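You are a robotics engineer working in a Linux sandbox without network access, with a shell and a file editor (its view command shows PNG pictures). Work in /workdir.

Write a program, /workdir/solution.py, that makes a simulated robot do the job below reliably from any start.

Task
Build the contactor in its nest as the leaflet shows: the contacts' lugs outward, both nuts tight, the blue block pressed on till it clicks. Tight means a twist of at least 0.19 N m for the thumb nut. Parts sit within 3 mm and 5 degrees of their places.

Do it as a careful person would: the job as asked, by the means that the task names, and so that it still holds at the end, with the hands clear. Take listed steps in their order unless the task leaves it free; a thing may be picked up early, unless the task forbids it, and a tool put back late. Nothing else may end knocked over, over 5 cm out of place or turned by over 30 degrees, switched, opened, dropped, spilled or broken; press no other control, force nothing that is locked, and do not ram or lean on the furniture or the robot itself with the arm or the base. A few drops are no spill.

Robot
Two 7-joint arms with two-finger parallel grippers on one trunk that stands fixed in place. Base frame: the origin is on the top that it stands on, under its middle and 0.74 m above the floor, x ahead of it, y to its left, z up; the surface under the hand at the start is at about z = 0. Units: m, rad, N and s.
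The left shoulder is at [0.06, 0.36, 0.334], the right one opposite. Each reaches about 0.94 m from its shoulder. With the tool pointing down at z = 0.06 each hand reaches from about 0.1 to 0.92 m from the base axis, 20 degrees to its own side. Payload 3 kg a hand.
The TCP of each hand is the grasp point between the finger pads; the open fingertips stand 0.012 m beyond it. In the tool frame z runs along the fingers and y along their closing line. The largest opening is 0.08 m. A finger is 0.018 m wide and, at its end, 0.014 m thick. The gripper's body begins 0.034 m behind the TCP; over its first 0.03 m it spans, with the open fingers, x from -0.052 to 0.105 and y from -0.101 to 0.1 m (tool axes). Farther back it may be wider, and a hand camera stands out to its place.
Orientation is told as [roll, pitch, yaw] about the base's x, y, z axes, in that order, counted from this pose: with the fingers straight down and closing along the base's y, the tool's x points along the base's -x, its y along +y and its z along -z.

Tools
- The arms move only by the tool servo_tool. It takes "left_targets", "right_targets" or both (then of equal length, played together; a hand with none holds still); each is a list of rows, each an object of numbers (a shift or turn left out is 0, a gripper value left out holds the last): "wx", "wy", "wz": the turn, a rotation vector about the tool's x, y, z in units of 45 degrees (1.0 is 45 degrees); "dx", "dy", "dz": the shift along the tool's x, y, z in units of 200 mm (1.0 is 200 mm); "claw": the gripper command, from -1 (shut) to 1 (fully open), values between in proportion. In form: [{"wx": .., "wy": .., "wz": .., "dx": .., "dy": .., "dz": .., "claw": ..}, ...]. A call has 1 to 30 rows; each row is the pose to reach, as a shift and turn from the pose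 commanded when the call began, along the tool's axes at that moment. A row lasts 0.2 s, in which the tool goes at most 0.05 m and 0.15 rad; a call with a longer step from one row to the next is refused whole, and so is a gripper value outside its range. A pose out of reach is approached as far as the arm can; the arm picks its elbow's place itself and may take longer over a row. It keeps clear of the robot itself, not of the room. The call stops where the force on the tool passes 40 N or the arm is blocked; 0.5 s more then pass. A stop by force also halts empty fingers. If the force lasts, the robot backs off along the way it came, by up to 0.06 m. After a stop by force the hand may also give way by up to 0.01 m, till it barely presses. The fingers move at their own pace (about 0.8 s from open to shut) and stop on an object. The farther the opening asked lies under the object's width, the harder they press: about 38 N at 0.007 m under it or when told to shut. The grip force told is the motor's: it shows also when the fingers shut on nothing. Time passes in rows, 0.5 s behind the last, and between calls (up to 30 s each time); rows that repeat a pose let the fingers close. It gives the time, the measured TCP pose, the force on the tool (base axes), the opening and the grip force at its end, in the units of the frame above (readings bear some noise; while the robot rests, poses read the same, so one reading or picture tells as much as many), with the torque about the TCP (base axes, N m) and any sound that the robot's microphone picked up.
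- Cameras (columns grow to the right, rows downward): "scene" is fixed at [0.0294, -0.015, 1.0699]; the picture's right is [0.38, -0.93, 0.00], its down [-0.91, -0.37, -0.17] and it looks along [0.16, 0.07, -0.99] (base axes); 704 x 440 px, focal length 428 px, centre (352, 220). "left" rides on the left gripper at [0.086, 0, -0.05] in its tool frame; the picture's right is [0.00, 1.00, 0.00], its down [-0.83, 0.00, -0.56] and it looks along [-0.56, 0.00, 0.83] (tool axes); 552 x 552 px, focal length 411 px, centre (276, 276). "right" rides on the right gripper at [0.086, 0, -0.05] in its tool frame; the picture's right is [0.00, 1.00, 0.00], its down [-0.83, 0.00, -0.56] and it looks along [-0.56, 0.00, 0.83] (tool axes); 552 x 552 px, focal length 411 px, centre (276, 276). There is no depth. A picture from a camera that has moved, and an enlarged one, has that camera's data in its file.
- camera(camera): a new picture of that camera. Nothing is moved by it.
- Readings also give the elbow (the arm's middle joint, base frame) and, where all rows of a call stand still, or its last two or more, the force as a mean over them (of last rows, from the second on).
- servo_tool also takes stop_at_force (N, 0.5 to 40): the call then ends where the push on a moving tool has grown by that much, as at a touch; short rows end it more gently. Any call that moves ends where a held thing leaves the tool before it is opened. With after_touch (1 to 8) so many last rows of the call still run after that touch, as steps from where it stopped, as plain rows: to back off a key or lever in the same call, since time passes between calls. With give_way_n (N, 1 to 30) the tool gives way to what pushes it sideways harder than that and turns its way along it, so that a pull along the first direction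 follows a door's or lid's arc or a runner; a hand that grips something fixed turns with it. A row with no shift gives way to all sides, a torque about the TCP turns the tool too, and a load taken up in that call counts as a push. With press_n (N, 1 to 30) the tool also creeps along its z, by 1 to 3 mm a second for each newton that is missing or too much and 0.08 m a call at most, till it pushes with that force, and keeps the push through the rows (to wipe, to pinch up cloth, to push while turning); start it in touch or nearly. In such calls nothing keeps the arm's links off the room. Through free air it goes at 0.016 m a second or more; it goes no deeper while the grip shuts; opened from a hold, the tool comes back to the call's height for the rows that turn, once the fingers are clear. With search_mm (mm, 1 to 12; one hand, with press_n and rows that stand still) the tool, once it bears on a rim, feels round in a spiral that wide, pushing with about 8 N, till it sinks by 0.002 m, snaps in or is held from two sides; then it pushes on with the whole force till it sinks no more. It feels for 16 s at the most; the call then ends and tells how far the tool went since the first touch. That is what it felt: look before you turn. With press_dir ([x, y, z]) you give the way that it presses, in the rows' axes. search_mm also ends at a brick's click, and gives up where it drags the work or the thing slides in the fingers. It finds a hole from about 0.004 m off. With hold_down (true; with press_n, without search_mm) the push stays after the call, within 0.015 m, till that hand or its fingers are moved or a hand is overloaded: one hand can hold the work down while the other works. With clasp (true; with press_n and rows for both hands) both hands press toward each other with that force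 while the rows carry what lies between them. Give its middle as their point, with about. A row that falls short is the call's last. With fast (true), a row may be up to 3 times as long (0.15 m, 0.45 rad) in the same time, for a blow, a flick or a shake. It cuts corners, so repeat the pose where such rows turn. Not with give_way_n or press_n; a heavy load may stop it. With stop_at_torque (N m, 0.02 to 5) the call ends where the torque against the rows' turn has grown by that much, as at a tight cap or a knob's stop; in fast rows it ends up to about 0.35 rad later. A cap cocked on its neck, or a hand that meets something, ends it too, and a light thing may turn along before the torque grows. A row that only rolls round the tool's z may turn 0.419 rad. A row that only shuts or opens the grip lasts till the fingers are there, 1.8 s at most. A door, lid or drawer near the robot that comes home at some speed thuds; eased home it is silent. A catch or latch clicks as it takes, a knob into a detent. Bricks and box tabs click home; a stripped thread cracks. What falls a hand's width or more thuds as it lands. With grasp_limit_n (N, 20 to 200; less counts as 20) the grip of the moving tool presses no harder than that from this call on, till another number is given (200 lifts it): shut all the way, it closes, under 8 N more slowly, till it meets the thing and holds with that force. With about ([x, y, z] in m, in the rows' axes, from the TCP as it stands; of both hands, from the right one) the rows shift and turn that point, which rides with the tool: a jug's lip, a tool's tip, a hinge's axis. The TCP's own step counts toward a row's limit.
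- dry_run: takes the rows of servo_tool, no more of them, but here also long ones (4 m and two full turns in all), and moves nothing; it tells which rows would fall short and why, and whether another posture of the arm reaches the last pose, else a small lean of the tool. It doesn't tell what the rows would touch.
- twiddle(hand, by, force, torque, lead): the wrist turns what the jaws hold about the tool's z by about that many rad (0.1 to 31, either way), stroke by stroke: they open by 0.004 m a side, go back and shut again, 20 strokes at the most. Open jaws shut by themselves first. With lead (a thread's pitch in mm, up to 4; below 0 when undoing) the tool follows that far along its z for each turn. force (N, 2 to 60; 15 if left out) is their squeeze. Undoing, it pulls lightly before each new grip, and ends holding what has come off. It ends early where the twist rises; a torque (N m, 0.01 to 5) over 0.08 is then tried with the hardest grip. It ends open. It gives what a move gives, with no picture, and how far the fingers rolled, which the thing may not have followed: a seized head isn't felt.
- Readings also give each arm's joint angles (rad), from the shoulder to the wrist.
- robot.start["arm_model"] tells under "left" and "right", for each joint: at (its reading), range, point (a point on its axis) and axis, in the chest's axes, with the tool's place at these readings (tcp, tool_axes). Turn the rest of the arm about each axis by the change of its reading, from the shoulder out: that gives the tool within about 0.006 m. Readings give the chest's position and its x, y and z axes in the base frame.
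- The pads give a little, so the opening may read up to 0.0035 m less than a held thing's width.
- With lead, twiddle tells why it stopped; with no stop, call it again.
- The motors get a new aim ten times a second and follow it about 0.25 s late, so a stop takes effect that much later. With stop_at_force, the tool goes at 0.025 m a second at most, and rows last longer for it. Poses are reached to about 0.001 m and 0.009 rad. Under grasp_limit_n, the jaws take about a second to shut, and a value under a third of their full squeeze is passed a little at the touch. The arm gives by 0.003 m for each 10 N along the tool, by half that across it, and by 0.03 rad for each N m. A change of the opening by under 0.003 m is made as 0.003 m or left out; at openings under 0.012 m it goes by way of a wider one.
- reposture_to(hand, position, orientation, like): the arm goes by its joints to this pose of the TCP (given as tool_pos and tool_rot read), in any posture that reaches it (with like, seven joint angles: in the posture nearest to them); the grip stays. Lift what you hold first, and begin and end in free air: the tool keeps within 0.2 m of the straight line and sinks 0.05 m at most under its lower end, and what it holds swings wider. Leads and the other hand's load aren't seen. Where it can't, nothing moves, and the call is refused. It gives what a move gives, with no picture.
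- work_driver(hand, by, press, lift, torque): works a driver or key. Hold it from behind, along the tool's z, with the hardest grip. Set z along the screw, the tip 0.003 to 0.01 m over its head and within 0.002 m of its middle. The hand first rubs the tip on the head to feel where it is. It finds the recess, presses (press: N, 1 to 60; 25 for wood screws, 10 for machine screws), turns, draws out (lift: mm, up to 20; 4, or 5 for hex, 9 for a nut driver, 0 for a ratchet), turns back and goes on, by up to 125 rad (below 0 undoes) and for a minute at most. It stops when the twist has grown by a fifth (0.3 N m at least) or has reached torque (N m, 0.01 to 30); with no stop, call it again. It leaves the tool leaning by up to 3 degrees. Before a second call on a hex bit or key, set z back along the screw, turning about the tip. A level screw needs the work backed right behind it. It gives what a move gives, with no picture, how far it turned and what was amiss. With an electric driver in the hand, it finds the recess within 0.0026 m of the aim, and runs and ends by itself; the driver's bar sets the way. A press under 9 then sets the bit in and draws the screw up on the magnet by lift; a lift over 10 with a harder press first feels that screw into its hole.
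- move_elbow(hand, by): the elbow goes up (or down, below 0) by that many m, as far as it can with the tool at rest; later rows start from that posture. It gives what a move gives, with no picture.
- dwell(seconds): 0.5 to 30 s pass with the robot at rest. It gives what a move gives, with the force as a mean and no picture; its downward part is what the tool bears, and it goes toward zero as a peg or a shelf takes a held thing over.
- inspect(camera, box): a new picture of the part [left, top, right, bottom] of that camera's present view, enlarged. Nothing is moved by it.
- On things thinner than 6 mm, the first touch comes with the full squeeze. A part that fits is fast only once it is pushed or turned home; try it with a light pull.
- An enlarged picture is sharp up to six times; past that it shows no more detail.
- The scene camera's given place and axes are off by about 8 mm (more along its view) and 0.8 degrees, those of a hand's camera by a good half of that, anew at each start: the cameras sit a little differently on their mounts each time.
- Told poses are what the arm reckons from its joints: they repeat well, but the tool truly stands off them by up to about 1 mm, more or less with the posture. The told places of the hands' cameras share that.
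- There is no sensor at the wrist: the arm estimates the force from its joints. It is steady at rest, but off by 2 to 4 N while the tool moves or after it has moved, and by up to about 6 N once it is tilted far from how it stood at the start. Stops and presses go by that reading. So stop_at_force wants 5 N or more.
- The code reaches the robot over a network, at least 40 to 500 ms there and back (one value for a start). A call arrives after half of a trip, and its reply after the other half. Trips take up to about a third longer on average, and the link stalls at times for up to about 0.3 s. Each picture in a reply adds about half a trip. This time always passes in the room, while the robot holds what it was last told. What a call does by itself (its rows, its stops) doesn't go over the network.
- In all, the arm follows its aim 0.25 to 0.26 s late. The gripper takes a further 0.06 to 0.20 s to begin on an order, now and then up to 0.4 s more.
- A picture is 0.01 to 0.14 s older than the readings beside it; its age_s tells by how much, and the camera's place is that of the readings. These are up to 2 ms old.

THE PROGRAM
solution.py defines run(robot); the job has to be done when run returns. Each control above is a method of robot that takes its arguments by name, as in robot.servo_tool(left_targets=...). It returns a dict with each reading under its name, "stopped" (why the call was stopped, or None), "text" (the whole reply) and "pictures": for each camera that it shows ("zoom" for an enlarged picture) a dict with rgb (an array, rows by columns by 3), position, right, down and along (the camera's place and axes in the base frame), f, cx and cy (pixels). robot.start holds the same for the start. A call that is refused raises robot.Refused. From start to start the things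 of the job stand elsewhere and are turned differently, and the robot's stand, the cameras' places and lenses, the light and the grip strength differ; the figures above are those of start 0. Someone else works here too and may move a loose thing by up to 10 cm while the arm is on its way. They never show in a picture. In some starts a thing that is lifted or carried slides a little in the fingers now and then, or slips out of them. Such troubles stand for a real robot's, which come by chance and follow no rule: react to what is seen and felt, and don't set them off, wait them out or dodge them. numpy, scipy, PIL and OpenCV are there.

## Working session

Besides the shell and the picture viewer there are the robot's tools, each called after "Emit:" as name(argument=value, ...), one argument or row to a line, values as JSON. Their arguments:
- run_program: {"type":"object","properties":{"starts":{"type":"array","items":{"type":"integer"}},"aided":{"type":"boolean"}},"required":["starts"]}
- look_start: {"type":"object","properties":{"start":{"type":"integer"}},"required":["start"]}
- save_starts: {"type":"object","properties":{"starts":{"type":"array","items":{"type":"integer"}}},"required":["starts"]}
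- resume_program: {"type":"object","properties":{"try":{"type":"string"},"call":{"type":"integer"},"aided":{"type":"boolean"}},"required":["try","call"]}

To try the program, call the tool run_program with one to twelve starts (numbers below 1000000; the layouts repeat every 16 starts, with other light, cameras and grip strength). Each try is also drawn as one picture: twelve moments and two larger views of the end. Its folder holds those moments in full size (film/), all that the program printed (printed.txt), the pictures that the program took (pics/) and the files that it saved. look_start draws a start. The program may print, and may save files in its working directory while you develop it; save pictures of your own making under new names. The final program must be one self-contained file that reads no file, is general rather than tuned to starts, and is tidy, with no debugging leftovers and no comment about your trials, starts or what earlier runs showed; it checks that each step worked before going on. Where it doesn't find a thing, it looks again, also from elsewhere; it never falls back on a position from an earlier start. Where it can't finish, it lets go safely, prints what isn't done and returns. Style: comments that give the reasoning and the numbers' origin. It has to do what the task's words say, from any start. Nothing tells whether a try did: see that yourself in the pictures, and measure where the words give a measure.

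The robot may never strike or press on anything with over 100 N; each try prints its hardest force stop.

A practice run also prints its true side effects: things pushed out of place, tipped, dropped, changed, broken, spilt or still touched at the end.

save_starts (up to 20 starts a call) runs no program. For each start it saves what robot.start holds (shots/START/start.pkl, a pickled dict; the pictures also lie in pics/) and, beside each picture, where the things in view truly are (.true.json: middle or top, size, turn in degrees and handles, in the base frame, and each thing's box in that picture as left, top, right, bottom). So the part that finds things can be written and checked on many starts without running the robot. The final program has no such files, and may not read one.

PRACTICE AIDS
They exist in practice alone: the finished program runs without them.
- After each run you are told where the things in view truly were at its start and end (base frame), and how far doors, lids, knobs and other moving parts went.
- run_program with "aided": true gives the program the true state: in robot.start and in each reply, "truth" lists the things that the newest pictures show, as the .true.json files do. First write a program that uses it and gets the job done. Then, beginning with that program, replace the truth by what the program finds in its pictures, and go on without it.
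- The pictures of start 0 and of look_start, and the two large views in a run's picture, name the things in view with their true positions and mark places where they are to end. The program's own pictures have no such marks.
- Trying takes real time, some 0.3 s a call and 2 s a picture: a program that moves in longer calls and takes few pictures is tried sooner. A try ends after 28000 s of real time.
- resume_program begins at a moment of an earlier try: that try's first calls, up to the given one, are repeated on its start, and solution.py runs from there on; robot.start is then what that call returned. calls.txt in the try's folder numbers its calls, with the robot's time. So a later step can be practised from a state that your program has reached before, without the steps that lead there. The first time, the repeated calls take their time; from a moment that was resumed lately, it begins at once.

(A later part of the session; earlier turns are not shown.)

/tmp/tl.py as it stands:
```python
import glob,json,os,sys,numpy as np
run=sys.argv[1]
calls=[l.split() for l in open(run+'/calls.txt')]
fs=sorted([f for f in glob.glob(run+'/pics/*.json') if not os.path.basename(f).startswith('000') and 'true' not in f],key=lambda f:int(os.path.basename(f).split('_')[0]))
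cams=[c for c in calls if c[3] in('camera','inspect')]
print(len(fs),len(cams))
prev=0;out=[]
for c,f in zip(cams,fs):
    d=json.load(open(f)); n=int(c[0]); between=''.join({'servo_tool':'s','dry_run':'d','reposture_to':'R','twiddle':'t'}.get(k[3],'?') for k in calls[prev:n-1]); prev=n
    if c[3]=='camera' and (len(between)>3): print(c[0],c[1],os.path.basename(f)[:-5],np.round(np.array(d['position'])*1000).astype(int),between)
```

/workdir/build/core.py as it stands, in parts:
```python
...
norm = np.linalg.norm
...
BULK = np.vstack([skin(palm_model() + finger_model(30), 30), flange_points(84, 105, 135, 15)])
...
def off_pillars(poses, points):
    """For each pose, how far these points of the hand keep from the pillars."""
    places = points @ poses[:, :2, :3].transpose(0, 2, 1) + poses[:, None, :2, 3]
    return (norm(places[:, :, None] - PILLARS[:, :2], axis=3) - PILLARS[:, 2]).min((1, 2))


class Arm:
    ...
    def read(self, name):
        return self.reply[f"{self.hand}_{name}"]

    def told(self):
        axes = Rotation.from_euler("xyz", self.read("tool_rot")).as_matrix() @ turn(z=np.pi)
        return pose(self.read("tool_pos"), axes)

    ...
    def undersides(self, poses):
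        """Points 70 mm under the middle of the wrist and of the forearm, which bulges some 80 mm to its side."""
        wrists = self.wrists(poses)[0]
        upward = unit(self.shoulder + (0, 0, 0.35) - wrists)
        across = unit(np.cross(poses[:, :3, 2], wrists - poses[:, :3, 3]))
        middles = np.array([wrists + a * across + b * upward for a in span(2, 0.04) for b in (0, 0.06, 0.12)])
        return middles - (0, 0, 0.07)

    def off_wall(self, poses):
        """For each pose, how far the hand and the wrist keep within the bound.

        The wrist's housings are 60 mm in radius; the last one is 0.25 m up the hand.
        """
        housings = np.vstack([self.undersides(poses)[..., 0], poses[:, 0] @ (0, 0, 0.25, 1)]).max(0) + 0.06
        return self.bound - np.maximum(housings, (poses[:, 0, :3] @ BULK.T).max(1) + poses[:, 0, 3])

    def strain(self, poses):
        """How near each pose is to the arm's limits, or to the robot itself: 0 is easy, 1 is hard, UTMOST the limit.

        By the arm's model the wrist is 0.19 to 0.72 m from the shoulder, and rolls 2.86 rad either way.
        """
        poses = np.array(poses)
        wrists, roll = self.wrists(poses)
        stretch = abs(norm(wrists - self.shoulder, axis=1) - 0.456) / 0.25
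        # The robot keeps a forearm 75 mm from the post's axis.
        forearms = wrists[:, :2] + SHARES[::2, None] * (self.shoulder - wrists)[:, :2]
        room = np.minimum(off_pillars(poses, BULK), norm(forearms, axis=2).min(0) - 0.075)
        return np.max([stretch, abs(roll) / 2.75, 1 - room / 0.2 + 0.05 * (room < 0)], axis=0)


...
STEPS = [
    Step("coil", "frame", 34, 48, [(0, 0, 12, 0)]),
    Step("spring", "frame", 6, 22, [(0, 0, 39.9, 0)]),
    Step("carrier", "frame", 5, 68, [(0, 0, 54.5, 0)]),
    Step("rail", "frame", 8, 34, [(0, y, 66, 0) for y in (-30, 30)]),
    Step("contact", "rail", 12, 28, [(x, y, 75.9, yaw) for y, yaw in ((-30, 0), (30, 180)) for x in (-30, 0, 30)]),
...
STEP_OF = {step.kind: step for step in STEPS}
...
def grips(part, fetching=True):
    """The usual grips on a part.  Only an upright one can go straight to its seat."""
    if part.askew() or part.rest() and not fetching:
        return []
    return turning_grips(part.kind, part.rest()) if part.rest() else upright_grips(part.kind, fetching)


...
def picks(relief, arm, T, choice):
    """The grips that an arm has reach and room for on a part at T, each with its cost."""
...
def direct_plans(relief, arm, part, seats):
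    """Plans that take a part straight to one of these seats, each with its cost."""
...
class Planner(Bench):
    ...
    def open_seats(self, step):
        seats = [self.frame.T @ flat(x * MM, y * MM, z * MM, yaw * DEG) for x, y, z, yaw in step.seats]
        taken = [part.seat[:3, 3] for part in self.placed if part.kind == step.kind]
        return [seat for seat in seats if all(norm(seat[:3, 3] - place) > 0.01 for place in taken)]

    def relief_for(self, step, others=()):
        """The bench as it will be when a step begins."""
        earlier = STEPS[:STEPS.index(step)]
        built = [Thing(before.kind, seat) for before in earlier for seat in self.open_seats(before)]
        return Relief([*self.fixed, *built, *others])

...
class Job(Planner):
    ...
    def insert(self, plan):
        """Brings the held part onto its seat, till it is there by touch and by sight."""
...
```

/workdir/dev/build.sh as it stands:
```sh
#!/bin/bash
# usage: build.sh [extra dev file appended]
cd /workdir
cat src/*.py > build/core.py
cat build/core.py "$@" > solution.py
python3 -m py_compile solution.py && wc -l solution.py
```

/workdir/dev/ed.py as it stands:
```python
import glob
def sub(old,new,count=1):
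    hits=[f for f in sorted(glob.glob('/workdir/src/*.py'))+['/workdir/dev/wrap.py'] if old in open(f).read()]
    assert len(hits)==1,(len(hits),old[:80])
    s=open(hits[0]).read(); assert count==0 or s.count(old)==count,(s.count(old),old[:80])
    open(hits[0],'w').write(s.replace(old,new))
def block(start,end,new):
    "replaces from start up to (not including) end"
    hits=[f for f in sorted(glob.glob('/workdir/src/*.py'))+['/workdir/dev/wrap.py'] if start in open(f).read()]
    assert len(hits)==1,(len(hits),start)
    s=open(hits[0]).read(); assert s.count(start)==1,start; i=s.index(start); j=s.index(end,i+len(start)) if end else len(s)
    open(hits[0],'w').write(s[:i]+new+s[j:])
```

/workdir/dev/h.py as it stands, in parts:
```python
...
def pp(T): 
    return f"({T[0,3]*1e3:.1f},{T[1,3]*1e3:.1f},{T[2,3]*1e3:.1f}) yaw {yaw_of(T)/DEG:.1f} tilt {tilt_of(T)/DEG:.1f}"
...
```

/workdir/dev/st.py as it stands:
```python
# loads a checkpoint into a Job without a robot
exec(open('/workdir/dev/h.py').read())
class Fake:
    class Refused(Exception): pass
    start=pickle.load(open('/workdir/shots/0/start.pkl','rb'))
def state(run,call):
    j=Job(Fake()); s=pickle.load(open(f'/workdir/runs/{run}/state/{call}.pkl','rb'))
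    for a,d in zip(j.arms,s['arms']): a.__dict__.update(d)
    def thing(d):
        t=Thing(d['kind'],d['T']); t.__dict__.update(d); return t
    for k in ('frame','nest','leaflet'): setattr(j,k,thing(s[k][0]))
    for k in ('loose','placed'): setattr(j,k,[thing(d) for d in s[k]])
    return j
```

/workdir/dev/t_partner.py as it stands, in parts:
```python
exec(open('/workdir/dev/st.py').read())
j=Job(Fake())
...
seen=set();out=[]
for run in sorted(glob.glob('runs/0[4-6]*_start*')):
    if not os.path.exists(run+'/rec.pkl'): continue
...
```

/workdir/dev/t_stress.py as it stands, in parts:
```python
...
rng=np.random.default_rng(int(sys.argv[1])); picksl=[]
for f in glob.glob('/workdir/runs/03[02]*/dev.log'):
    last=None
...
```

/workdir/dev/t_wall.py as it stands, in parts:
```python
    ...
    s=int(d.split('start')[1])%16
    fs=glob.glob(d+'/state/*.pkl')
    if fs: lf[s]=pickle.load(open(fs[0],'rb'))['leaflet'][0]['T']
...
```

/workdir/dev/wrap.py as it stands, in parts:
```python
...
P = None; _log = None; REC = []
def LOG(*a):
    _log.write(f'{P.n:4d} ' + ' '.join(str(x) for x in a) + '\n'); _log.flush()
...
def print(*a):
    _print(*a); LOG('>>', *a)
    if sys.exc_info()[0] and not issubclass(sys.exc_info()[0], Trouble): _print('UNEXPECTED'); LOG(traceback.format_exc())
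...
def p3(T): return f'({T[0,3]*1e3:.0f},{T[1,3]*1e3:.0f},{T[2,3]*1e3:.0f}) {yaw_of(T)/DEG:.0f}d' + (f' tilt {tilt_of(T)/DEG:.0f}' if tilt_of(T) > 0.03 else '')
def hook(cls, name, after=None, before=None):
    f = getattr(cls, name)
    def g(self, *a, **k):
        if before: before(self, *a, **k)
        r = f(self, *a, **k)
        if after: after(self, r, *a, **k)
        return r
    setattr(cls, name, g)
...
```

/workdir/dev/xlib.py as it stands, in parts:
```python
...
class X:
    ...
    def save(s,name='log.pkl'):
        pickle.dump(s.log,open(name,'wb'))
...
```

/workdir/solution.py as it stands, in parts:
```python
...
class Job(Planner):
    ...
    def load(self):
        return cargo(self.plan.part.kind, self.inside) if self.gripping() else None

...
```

```bash
cd /workdir && cp -r src /tmp/src_063 && python3 - <<'E'
import sys; sys.path.insert(0,'/workdir/dev')
from ed import *
sub('''    def off_wall(self, poses):
        """For each pose, how far the hand and the wrist keep within the bound.

        The wrist's housings are 60 mm in radius; the last one is 0.25 m up the hand.
        """
        housings = np.vstack([self.undersides(poses)[..., 0], poses[:, 0] @ (0, 0, 0.25, 1)]).max(0) + 0.06
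        return self.bound - np.maximum(housings, (poses[:, 0, :3] @ BULK.T).max(1) + poses[:, 0, 3])
''','''    def housings(self, poses):
        """The middles of the wrist's housings, as x and y.  They are 60 mm in radius; the last is 0.25 m up the hand."""
        return np.vstack([self.undersides(poses)[..., :2], [poses[:, :2] @ (0, 0, 0.25, 1)]])

    def off_wall(self, poses):
        """For each pose, how far the hand and the wrist keep within the bound."""
        housings = self.housings(poses)[..., 0].max(0) + 0.06
        return self.bound - np.maximum(housings, (poses[:, 0, :3] @ BULK.T).max(1) + poses[:, 0, 3])

    def off_partner(self, poses):
        """For each pose, how far the wrist keeps from the other arm's shoulder, which a dry run judges too finely.

        With that arm at home, its housings are 65 mm in radius and stand out 75 mm to either side.
        """
        apart = abs(self.housings(poses) - self.shoulder[:2] * (1, -1)) - (0, 0.075)
        return norm(np.maximum(apart, 0), axis=2).min(0) - 0.065 - 0.06
''')
sub('''        room = np.minimum(off_pillars(poses, BULK), norm(forearms, axis=2).min(0) - 0.075)
''','''        room = np.min([off_pillars(poses, BULK), self.off_partner(poses), norm(forearms, axis=2).min(0) - 0.075], 0)
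''')
E
cat > dev/t_plans.py <<'E'
exec(open('/workdir/dev/st.py').read())
import sys
from multiprocessing import Pool
runs={}
for run in sorted(glob.glob('runs/0[4-6]*_start*')):
    st=sorted(int(os.path.basename(f)[:-4]) for f in glob.glob(run+'/state/*.pkl'))
    if st and st[0]<130 and os.path.exists(run+'/dev.log') and 'stock' in open(run+'/dev.log').read(): runs[int(run.split('start')[1])%16]=(run[5:],st[0])
real=Arm.off_partner
def one(lay):
    run,call=runs[lay]; j=state(run,call); out=[f'layout {lay} {run} frame {pp(j.frame.T)}']
    for part in j.loose:
        step=STEP_OF[part.kind]; res=[]
        others=[o for o in j.loose if STEPS.index(STEP_OF[o.kind])>=STEPS.index(step)]
        later=j.relief_for(step,others); seats=j.open_seats(step)
        for f in (lambda s,p: np.ones(len(p)), real):
            Arm.off_partner=f
            d=[min((c for c,_ in direct_plans(later,a,part,seats)),default=np.inf) for a in j.arms]
            k=[min((c for c,_ in picks(later,a,part.T,grips(part))),default=np.inf) for a in j.arms]
            res.append((np.round(d,1),np.round(k,1)))
        if min(res[1][0])>min(res[0][0])+1.5 or min(res[1][1])>min(res[0][1])+1 or min(res[1][1])>5:
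            out.append(f'   {part.kind:8s} ({part.T[0,3]:.3f},{part.T[1,3]:.3f}) direct {res[0][0]} -> {res[1][0]}  fetch {res[0][1]} -> {res[1][1]}')
    # seats
    return '\n'.join(out)
with Pool(os.cpu_count()) as p:
    for o in p.imap(one,sorted(runs)): print(o,flush=True)
E
nproc; time python3 dev/t_plans.py
```

```text
2
layout 0 060_start128 frame (300.7,151.2,-0.2) yaw 90.1 tilt 0.0
   contact  (0.182,-0.248) direct [2.4 inf] -> [inf inf]  fetch [1.  2.9] -> [1.7 2.9]
layout 1 058_start129 frame (298.2,0.9,-0.2) yaw 89.9 tilt 0.0
   contact  (0.208,-0.403) direct [inf inf] -> [inf inf]  fetch [inf 5.4] -> [inf 5.4]
   rail     (0.268,0.403) direct [inf 8.9] -> [inf inf]  fetch [2.8 2.6] -> [2.8 6.1]
   coil     (0.225,0.242) direct [inf 3.3] -> [inf 8.2]  fetch [2.5 0.4] -> [2.5 1.5]
layout 2 060_start130 frame (301.6,50.4,0.2) yaw 90.0 tilt 0.0
   contact  (0.255,-0.380) direct [4.1 inf] -> [inf inf]  fetch [1.7 2.9] -> [4.3 2.9]
   bridge   (0.190,-0.269) direct [9.5 inf] -> [inf inf]  fetch [2.9 3.3] -> [3.  3.3]
   rail     (0.229,0.334) direct [inf 1.1] -> [inf inf]  fetch [2.9 0.9] -> [2.9 4.6]
   carrier  (0.109,0.214) direct [inf 5.7] -> [inf inf]  fetch [3.8 1.8] -> [3.8 1.8]
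layout 3 058_start131 frame (300.3,-51.6,0.0) yaw 89.9 tilt 0.0
   bridge   (0.208,-0.256) direct [5.8 inf] -> [inf inf]  fetch [1.4 3.3] -> [2.4 3.3]
   contact  (0.267,-0.350) direct [ 2. inf] -> [inf inf]  fetch [0.9 2.8] -> [1.9 2.8]
   bridge   (0.217,-0.407) direct [11.2  inf] -> [inf inf]  fetch [6.8 3.6] -> [11.1  3.6]
layout 4 058_start132 frame (298.4,98.7,0.0) yaw 90.3 tilt 0.0
   contact  (0.189,-0.315) direct [inf inf] -> [inf inf]  fetch [6.3 inf] -> [7.7 inf]
   bridge   (0.244,-0.261) direct [5.8 inf] -> [11.6  inf]  fetch [1.  2.9] -> [2.1 2.9]
   rail     (0.215,0.419) direct [inf 10.] -> [inf inf]  fetch [3.1 3.7] -> [3.1 3.8]
   carrier  (0.260,0.302) direct [inf 1.2] -> [inf inf]  fetch [4.1 1.1] -> [4.1 1.9]
layout 5 060_start149 frame (248.5,-201.7,0.2) yaw 90.1 tilt 0.0
   bridge   (0.401,-0.253) direct [inf inf] -> [inf inf]  fetch [inf inf] -> [inf inf]
   spring   (0.103,-0.238) direct [inf inf] -> [inf inf]  fetch [7.1 6.6] -> [7.1 6.6]
layout 6 060_start134 frame (301.1,0.9,-0.2) yaw 90.1 tilt 0.0
   contact  (0.304,-0.343) direct [2.3 inf] -> [7.1 inf]  fetch [1.  1.9] -> [2.5 1.9]
   bridge   (0.237,-0.322) direct [3.3 inf] -> [inf inf]  fetch [0.8 2.7] -> [1.9 2.7]
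layout 7 060_start151 frame (300.9,49.9,-0.2) yaw 90.1 tilt 0.0
   block    (0.229,-0.336) direct [1.8 inf] -> [inf inf]  fetch [1.5 3.5] -> [7.  3.5]
   rail     (0.263,0.374) direct [inf  1.] -> [inf inf]  fetch [2.4 1. ] -> [2.4 4.2]
   bridge   (0.445,0.090) direct [inf inf] -> [inf inf]  fetch [inf inf] -> [inf inf]
   spring   (0.143,0.273) direct [inf inf] -> [inf inf]  fetch [inf 9.8] -> [inf 9.8]
layout 8 060_start136 frame (298.4,48.7,0.2) yaw 90.1 tilt 0.0
   block    (0.232,-0.276) direct [1.1 inf] -> [inf inf]  fetch [0.6 2.5] -> [1.7 2.5]
   bridge   (0.146,-0.233) direct [6.3 inf] -> [inf inf]  fetch [1.8 4.7] -> [1.8 4.7]
layout 9 051_start121 frame (297.6,-49.4,-0.1) yaw 89.8 tilt 0.0
   nut      (0.246,-0.320) direct [0.6 inf] -> [inf inf]  fetch [0.6 2.5] -> [1.8 2.5]
   bridge   (0.209,-0.242) direct [3.1 inf] -> [inf inf]  fetch [0.6 2.8] -> [1.6 2.8]
layout 10 058_start138 frame (301.2,-49.2,0.1) yaw 89.9 tilt 0.0
   block    (0.230,-0.355) direct [ 3. inf] -> [inf inf]  fetch [2.6 3. ] -> [7.1 3. ]
   nut      (0.304,-0.379) direct [4.7 inf] -> [inf inf]  fetch [1.4 1.9] -> [1.6 1.9]
   rail     (0.228,0.290) direct [inf 6.6] -> [inf inf]  fetch [3.  1.7] -> [3.  2.2]
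layout 11 060_start155 frame (251.4,0.4,-0.1) yaw 90.0 tilt 0.0
   bridge   (0.205,-0.284) direct [3.5 inf] -> [inf inf]  fetch [1.1 3. ] -> [6.4 3. ]
layout 12 051_start124 frame (301.8,149.2,-0.1) yaw 90.1 tilt 0.0
   bridge   (0.009,-0.088) direct [inf inf] -> [inf inf]  fetch [inf inf] -> [inf inf]
   nut      (0.196,-0.279) direct [3.3 inf] -> [inf inf]  fetch [1.7 3.1] -> [2.2 3.1]
   coil     (0.229,0.344) direct [inf 3.8] -> [inf inf]  fetch [2.9 1. ] -> [2.9 2.1]
   rail     (0.283,0.376) direct [inf 1.3] -> [inf inf]  fetch [2.1 1.2] -> [2.1 4.1]
layout 13 058_start141 frame (301.3,-49.9,-0.1) yaw 89.7 tilt 0.0
   carrier  (0.098,0.189) direct [inf 3.1] -> [inf inf]  fetch [3.6 2.9] -> [3.6 3.5]
layout 14 060_start142 frame (301.6,98.4,0.1) yaw 89.7 tilt 0.0
   contact  (0.270,-0.259) direct [1.7 inf] -> [7.8 inf]  fetch [0.2 2.1] -> [1.3 2.1]
   coil     (0.120,0.178) direct [inf 3.5] -> [inf 8.2]  fetch [2.5 0.9] -> [2.5 1.5]
   nut      (0.205,-0.267) direct [1.1 inf] -> [inf inf]  fetch [0.9 2.8] -> [1.9 2.8]
   bridge   (0.202,0.209) direct [inf inf] -> [inf inf]  fetch [inf 3.7] -> [inf inf]
   carrier  (0.276,0.286) direct [inf 0.9] -> [inf 6.8]  fetch [3.8 0.8] -> [3.8 1.8]
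   spring   (0.194,0.365) direct [inf inf] -> [inf inf]  fetch [9.1 7.7] -> [9.1 inf]
layout 15 058_start143 frame (301.1,101.1,-0.0) yaw 90.1 tilt 0.0
   contact  (0.272,-0.307) direct [1.8 inf] -> [inf inf]  fetch [0.4 2.1] -> [1.4 2.1]
   carrier  (0.289,0.373) direct [inf 1.1] -> [inf inf]  fetch [3.6 1.1] -> [3.6 4.1]
real	1m2.106s
user	1m57.423s
sys	0m0.456s
```

```bash
cd /workdir && python3 - <<'E'
from PIL import Image
import glob
fs=sorted(glob.glob('runs/062_start165/film/*.png'))
print(fs, Image.open(fs[0]).size)
ims=[Image.open(f).convert('RGB') for f in (fs[0],fs[3],fs[6],fs[8])]
w,h=ims[0].size
S=Image.new('RGB',(2*w,2*h))
for i,im in enumerate(ims): S.paste(im,(w*(i%2),h*(i//2)))
S.thumbnail((1300,1000)); S.save('view/a.png')
E
python3 /tmp/tl.py runs/062_start165 | head -70
```

```text
['runs/062_start165/film/00_0s.png', 'runs/062_start165/film/01_46s.png', 'runs/062_start165/film/02_96s.png', 'runs/062_start165/film/03_161s.png', 'runs/062_start165/film/04_269s.png', 'runs/062_start165/film/05_419s.png', 'runs/062_start165/film/06_577s.png', 'runs/062_start165/film/07_807s.png', 'runs/062_start165/film/08_999s.png', 'runs/062_start165/film/09_1253s.png', 'runs/062_start165/film/10_1466s.png', 'runs/062_start165/film/11_1803s.png'] (640, 400)
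239 239
5 7.8 006_left [315 378 730] sRsR
53 75.0 064_left [179 -72 255] dssRdss
65 107.0 080_left [  61 -149   91] dddss
70 112.9 086_left [  62 -150   52] dsss
75 120.2 092_left [257  97  97] dsds
80 128.8 098_left [258  99 112] ssss
85 135.9 104_left [278 -92 115] ddds
98 154.6 119_left [303 106 134] ssss
107 172.2 130_right [ 224 -348  164] dssRddds
112 178.3 135_right [ 227 -348  118] dsss
118 191.8 142_right [421  80 165] dsdss
123 200.4 148_right [421  80 179] ssss
129 213.7 155_right [ 322 -221  115] dddss
142 234.9 169_right [125  37 128] ssss
147 247.2 175_right [361 203 117] ddds
162 267.7 191_right [446 281 145] ssss
172 292.0 203_left [361 372 115] dsssRddss
203 343.1 237_right [ 104 -239  164] dddsssRdddss
208 349.2 242_right [ 106 -239  120] dsss
213 356.1 248_right [421 159 166] dsds
218 364.4 253_right [422 162 182] ssss
227 382.4 263_left [352 214 116] dssRddss
271 428.9 309_left [ 85  96 137] ddds
276 434.5 314_left [ 86  94 100] dsss
281 440.4 319_left [382 271 146] dsds
286 449.5 325_left [381 273 161] ssss
299 467.4 339_left [ 250 -116  201] sdss
343 522.7 385_left [212  40  78] dsss
348 529.1 390_left [ 307 -202  178] dsds
413 614.8 458_right [ 366 -550  117] dsssRddds
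426 636.3 471_right [ 313 -103  135] ssss
434 653.7 480_left [ 313 -103  115] dsRddss
462 695.8 509_right [ 329 -546  117] dsssRdddss
477 716.9 524_right [ 313 -105  135] ssss
486 735.4 534_left [ 314 -105  115] dssRddss
515 780.6 564_right [ 346 -677  118] dsssRdddss
526 798.5 575_right [ 72 -25 120] sdss
532 807.2 582_right [ 74 -23 135] sssds
541 825.4 591_left [247 -27 114] dssRddss
571 870.1 622_right [ 186 -730  117] dsssRddds
585 884.6 636_right [ 326 -541  116] ddddddddds
594 906.1 646_right [ 444 -297  120] sdss
603 922.8 655_right [ 463 -295  308] ssssssds
613 948.8 666_left [ 272 -301  119] dssRddsss
640 984.1 693_left [422 163 115] ddss
649 997.9 702_left [250 -87 176] sdss
693 1059.0 748_right [ 233 -454  137] dssRddds
698 1065.2 753_right [ 236 -452   90] dsss
703 1072.8 758_right [150 -22 137] dsds
708 1081.2 763_right [152 -21 151] ssss
717 1099.3 772_left [219  66 116] dssRddss
726 1112.3 782_left [ 249 -146  176] sdss
796 1409.2 856_left [ 332 -114  216] stss
804 1430.6 864_right [ 192 -480  153] dsRddds
809 1436.4 869_right [ 195 -479  108] dsss
814 1443.2 874_right [295 -53 154] dsds
819 1452.0 879_right [296 -53 169] ssss
826 1465.9 887_left [396   4 115] dsRdds
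857 1697.0 920_left [ 313 -200  217] stsds
866 1714.8 929_right [  23 -520  164] dsRdddss
871 1720.8 934_right [  25 -519  124] dsss
877 1732.4 940_right [228 -29 172] dsdss
882 1740.9 945_right [228 -27 185] ssss
891 1759.3 955_left [316  21 115] dsssRdds
912 1790.4 976_left [ 252 -116  218] sssdss
```

View /workdir/view/a.png

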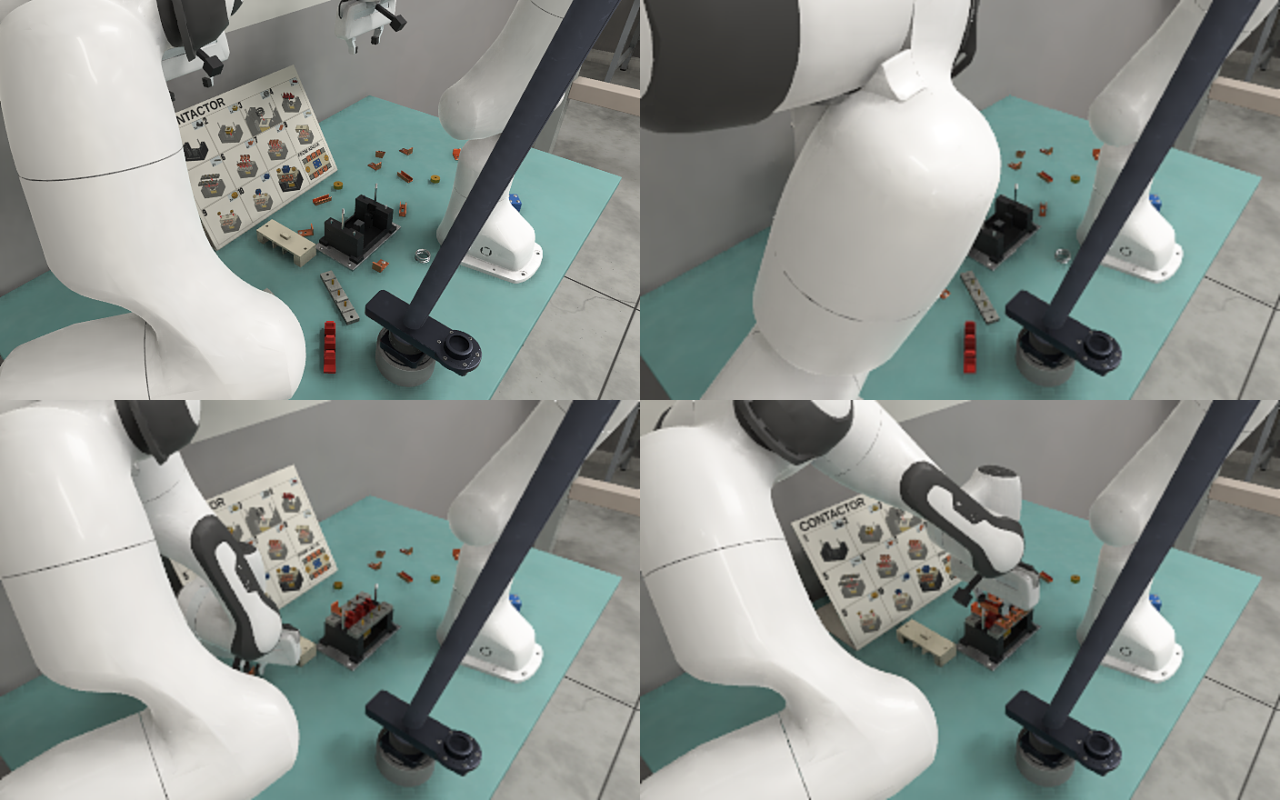

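```bash
cd /workdir && sed -n 583,606p runs/062_start165/calls.txt; sed -n 524,534p runs/062_start165/calls.txt; cat runs/063_start150/solution.py; python3 - <<'E'
import json,glob
for n in (636,641,642,643,644,645,646,647,648,649,650,651,652,653,654,655):
    for f in glob.glob(f'/workdir/runs/062_start165/pics/{n}_*.json'):
        if 'true' in f: continue
        d=json.load(open(f)); print(f[-16:],[round(v,3) for v in d['position']],[round(v,2) for v in d['along']])
E
```

```text
583 878.3 s dry_run
584 884.4 s servo_tool
585 884.6 s camera
586 887.9 s servo_tool
587 889.5 s servo_tool
588 890.8 s servo_tool
589 891.0 s camera
590 892.8 s servo_tool
591 893.0 s dry_run
592 899.8 s servo_tool
593 905.9 s servo_tool
594 906.1 s camera
595 909.5 s servo_tool
596 911.3 s servo_tool
597 912.5 s servo_tool
598 914.5 s servo_tool
599 915.4 s servo_tool
600 917.1 s servo_tool
601 917.5 s dry_run
602 922.5 s servo_tool
603 922.8 s camera
604 924.2 s dry_run
605 931.0 s servo_tool
606 931.9 s servo_tool
524 797.1 s servo_tool
525 798.4 s servo_tool
526 798.5 s camera
527 801.5 s servo_tool
528 803.5 s servo_tool
529 804.7 s servo_tool
530 805.0 s dry_run
531 806.9 s servo_tool
532 807.2 s camera
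533 807.8 s dry_run
534 813.6 s servo_tool
import pickle
def run(robot):
    s=robot.start
    print(s['text'][:1500])
    pickle.dump({k:v for k,v in s.items() if k!='pictures'},open('s.pkl','wb'))
    robot.camera(camera='scene')
s/636_right.json [0.326, -0.541, 0.117] [-0.22, -0.52, -0.83]
s/646_right.json [0.444, -0.297, 0.119] [-0.56, -0.0, -0.83]
s/655_right.json [0.463, -0.295, 0.308] [-0.33, 0.0, -0.94]
```

```bash
cd /workdir && cp runs/063_start150/solution.py solution.py
```

```text
(no output)
```

Emit:
resume_program(
  try="062_start165",
  call=598,
)

```text
start 165: the program ran to its end; ended at 915 s after 1 calls; force stops 0; side effects: none; picture: runs/064_start165/film.png
truly, at the start (base frame, m): return spring middle [0.106, -0.236, 0.007], turned -95.0 degrees; contact carrier middle [0.11, 0.067, 0.02], turned -51.0 degrees; contact bridge middle [0.228, -0.349, 0.006], turned -150.0 degrees; contact bridge middle [0.3, -0.472, 0.006], turned 73.0 degrees; contact bridge middle [0.403, -0.252, 0.006], turned -21.0 degrees; terminal rail middle [0.173, -0.035, 0.011], turned 153.0 degrees; fixed contact middle [0.396, -0.467, 0.01], turned -98.0 degrees; fixed contact middle [0.42, -0.531, 0.01], turned -161.0 degrees; fixed contact middle [0.353, -0.135, 0.01], turned -39.0 degrees; terminal rail middle [0.29, 0.11, 0.011], turned 82.0 degrees; fixed contact middle [0.161, -0.159, 0.01], turned -177.0 degrees; fixed contact middle [0.372, -0.59, 0.01], turned -96.0 degrees; fixed contact middle [0.243, -0.66, 0.01], turned 42.0 degrees; arc chute middle [0.353, -0.072, 0.02], turned -180.0 degrees; thumb nut middle [0.23, -0.509, 0.007], turned 107.0 degrees; thumb nut middle [0.408, -0.322, 0.007], turned -86.0 degrees
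truly, at the end (base frame, m): magnet coil middle [0.25, -0.201, 0.026], turned 1.0 degrees; contact carrier middle [0.25, -0.201, 0.074], turned -90.0 degrees; contact bridge middle [0.3, -0.472, 0.006], turned 73.0 degrees; contact bridge middle [0.201, 0.081, 0.006], turned 30.0 degrees; terminal rail middle [0.22, -0.201, 0.077], turned 90.0 degrees; fixed contact middle [0.281, -0.2, 0.086], turned 90.0 degrees; fixed contact middle [0.282, -0.23, 0.086], turned 90.0 degrees; fixed contact middle [0.219, -0.171, 0.086], turned -91.0 degrees; terminal rail middle [0.28, -0.201, 0.077], turned 90.0 degrees; fixed contact middle [0.281, -0.171, 0.086], turned 91.0 degrees; fixed contact middle [0.219, -0.201, 0.086], turned -90.0 degrees; fixed contact middle [0.362, -0.28, 0.01], turned 0.0 degrees; arc chute middle [0.353, -0.072, 0.02], turned -180.0 degrees; thumb nut middle [0.23, -0.509, 0.007], turned 107.0 degrees; thumb nut middle [0.408, -0.322, 0.007], turned -86.0 degrees; auxiliary block middle [0.034, -0.531, 0.013], turned 128.0 degrees
time: 914.5
left_tool_pos: [0.4003, 0.3802, 0.6799]
left_tool_rot: [-0.002, 0.002, 0.002]
left_wrist_force: [0.2, 0.3, 0.9]
left_ft_torque: [-0.04, -0.05, -0.01]
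left_opening: 0.013
left_grasp_force: 0.1
left_joint angles: [-0.035, -0.45, -0.016, 1.599, -0.005, 1.995, -0.049]
left_elbow: [-0.0031, 0.3592, 0.654]
right_tool_pos: [0.3612, -0.2944, 0.0509]
right_tool_rot: [0.002, -0.002, -3.142]
right_wrist_force: [-2.4, 0.7, -0.7]
right_ft_torque: [0.04, -0.3, 0.11]
right_opening: 0.013
right_grasp_force: 0.0
right_joint angles: [2.381, -0.215, -2.431, 2.889, -1.005, 0.168, -2.204]
right_elbow: [0.1902, -0.41, 0.63]
right joints allow a turn about the tool's z of: [4.538, -1.571]
chest position: [0.0, -0.0001, 0.334]
chest axes: [[1.0, 0.0, 0.0], [0.0, 1.0, 0.0], [0.0, 0.0, 1.0]]
stops so far: 1
stopped in row 4 (right hand): the arm was blocked (arm near the robot's body); the commanded pose is now the measured one
```

```bash
cd /workdir && python3 - <<'E'
import sys; sys.path.insert(0,'/workdir/dev')
from ed import *
sub('''        With that arm at home, its housings are 65 mm in radius and stand out 75 mm to either side.
        """
        apart = abs(self.housings(poses) - self.shoulder[:2] * (1, -1)) - (0, 0.075)
        return norm(np.maximum(apart, 0), axis=2).min(0) - 0.065 - 0.06
''','''        With that arm at home, its housings stand out 75 mm to either side.  The two radii make 120 mm; but in a
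        reach across, the elbow stays out in front, and takes the wrist at least 20 mm farther off than reckoned.
        """
        apart = abs(self.housings(poses) - self.shoulder[:2] * (1, -1)) - (0, 0.075)
        return norm(np.maximum(apart, 0), axis=2).min(0) - 0.1
''')
sub('''"""The middles of the wrist's housings, as x and y.  They are 60 mm in radius; the last is 0.25 m up the hand."""''',
    '''"""The middles (x, y) of the wrist's housings.  They are 60 mm in radius; the last is 0.25 m up the hand."""''')
E
cat >> dev/wrap.py <<'E'
def _fk(m, q):
    Pp = np.array(m['point'] + [m['tcp']]); A = np.array(m['axis'])
    for i in range(7):
        r = Rotation.from_rotvec(A[i] * (q[i] - m['at'][i]))
        Pp[i + 1:] = r.apply(Pp[i + 1:] - Pp[i]) + Pp[i]
        if i < 6: A[i + 1:] = r.apply(A[i + 1:])
    return Pp + [0, 0, 0.334], A
def _near(a, r, tool, **k):
    for key in a.reply:
        if 'leant' in key or 'leaned' in key or 'touch' in key and 'since' not in key: LOG('   LEAN', key, a.reply[key], 'at', p3(a.told()), a.read('joint angles'))
    est = a.off_partner(a.told()[None])[0] + 0.1
    if est < 0.16:
        Pp, A = _fk(P.start['arm_model'][a.hand], a.read('joint angles'))
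        ds = [norm(np.maximum(abs((Pp[4] + s * 0.08 * A[5])[:2] - a.shoulder[:2] * (1, -1)) - (0, 0.075), 0)) for s in (1, -1)]
        LOG('   NEAR', a.hand, 'est %.3f true %.3f %.3f wz %.2f' % (est, *ds, Pp[4][2]), p3(a.told()), a.read('joint angles'))
hook(Arm, 'call', _near)
E
python3 dev/t_plans.py; dev/build.sh dev/wrap.py dev/opt.py; awk 'length>120' build/core.py
```

```text
layout 0 060_start128 frame (300.7,151.2,-0.2) yaw 90.1 tilt 0.0
   contact  (0.182,-0.248) direct [2.4 inf] -> [6.5 inf]  fetch [1.  2.9] -> [1.5 2.9]
layout 1 058_start129 frame (298.2,0.9,-0.2) yaw 89.9 tilt 0.0
   contact  (0.208,-0.403) direct [inf inf] -> [inf inf]  fetch [inf 5.4] -> [inf 5.4]
   rail     (0.268,0.403) direct [inf 8.9] -> [inf inf]  fetch [2.8 2.6] -> [2.8 3.6]
layout 2 060_start130 frame (301.6,50.4,0.2) yaw 90.0 tilt 0.0
   contact  (0.255,-0.380) direct [4.1 inf] -> [inf inf]  fetch [1.7 2.9] -> [4.3 2.9]
   bridge   (0.190,-0.269) direct [9.5 inf] -> [inf inf]  fetch [2.9 3.3] -> [2.9 3.3]
   rail     (0.229,0.334) direct [inf 1.1] -> [inf inf]  fetch [2.9 0.9] -> [2.9 2.3]
   carrier  (0.109,0.214) direct [inf 5.7] -> [inf inf]  fetch [3.8 1.8] -> [3.8 1.8]
layout 3 058_start131 frame (300.3,-51.6,0.0) yaw 89.9 tilt 0.0
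   bridge   (0.217,-0.407) direct [11.2  inf] -> [inf inf]  fetch [6.8 3.6] -> [9.4 3.6]
layout 4 058_start132 frame (298.4,98.7,0.0) yaw 90.3 tilt 0.0
   contact  (0.189,-0.315) direct [inf inf] -> [inf inf]  fetch [6.3 inf] -> [6.3 inf]
   rail     (0.215,0.419) direct [inf 10.] -> [inf inf]  fetch [3.1 3.7] -> [3.1 3.7]
   carrier  (0.260,0.302) direct [inf 1.2] -> [inf  4.]  fetch [4.1 1.1] -> [4.1 1.6]
layout 5 060_start149 frame (248.5,-201.7,0.2) yaw 90.1 tilt 0.0
   bridge   (0.401,-0.253) direct [inf inf] -> [inf inf]  fetch [inf inf] -> [inf inf]
   spring   (0.103,-0.238) direct [inf inf] -> [inf inf]  fetch [7.1 6.6] -> [7.1 6.6]
layout 6 060_start134 frame (301.1,0.9,-0.2) yaw 90.1 tilt 0.0
   bridge   (0.237,-0.322) direct [3.3 inf] -> [inf inf]  fetch [0.8 2.7] -> [1.5 2.7]
layout 7 060_start151 frame (300.9,49.9,-0.2) yaw 90.1 tilt 0.0
   block    (0.229,-0.336) direct [1.8 inf] -> [inf inf]  fetch [1.5 3.5] -> [3.5 3.5]
   rail     (0.263,0.374) direct [inf  1.] -> [inf inf]  fetch [2.4 1. ] -> [2.4 3.9]
   bridge   (0.445,0.090) direct [inf inf] -> [inf inf]  fetch [inf inf] -> [inf inf]
   spring   (0.143,0.273) direct [inf inf] -> [inf inf]  fetch [inf 9.8] -> [inf 9.8]
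layout 8 060_start136 frame (298.4,48.7,0.2) yaw 90.1 tilt 0.0
   block    (0.232,-0.276) direct [1.1 inf] -> [6.5 inf]  fetch [0.6 2.5] -> [1.3 2.5]
   bridge   (0.146,-0.233) direct [6.3 inf] -> [8.4 inf]  fetch [1.8 4.7] -> [1.8 4.7]
layout 9 051_start121 frame (297.6,-49.4,-0.1) yaw 89.8 tilt 0.0
   nut      (0.246,-0.320) direct [0.6 inf] -> [inf inf]  fetch [0.6 2.5] -> [1.4 2.5]
layout 10 058_start138 frame (301.2,-49.2,0.1) yaw 89.9 tilt 0.0
   block    (0.230,-0.355) direct [ 3. inf] -> [inf inf]  fetch [2.6 3. ] -> [3.3 3. ]
   rail     (0.228,0.290) direct [inf 6.6] -> [inf inf]  fetch [3.  1.7] -> [3.  1.8]
layout 11 060_start155 frame (251.4,0.4,-0.1) yaw 90.0 tilt 0.0
   bridge   (0.205,-0.284) direct [3.5 inf] -> [inf inf]  fetch [1.1 3. ] -> [1.6 3. ]
layout 12 051_start124 frame (301.8,149.2,-0.1) yaw 90.1 tilt 0.0
   bridge   (0.009,-0.088) direct [inf inf] -> [inf inf]  fetch [inf inf] -> [inf inf]
   nut      (0.196,-0.279) direct [3.3 inf] -> [inf inf]  fetch [1.7 3.1] -> [1.7 3.1]
   coil     (0.229,0.344) direct [inf 3.8] -> [inf inf]  fetch [2.9 1. ] -> [2.9 1.7]
   rail     (0.283,0.376) direct [inf 1.3] -> [inf 3.8]  fetch [2.1 1.2] -> [2.1 2.3]
layout 13 058_start141 frame (301.3,-49.9,-0.1) yaw 89.7 tilt 0.0
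   carrier  (0.098,0.189) direct [inf 3.1] -> [inf 6.1]  fetch [3.6 2.9] -> [3.6 3.5]
layout 14 060_start142 frame (301.6,98.4,0.1) yaw 89.7 tilt 0.0
   nut      (0.205,-0.267) direct [1.1 inf] -> [inf inf]  fetch [0.9 2.8] -> [1.4 2.8]
   bridge   (0.202,0.209) direct [inf inf] -> [inf inf]  fetch [inf 3.7] -> [inf inf]
   spring   (0.194,0.365) direct [inf inf] -> [inf inf]  fetch [9.1 7.7] -> [ 9.1 13.6]
layout 15 058_start143 frame (301.1,101.1,-0.0) yaw 90.1 tilt 0.0
2659 solution.py
```

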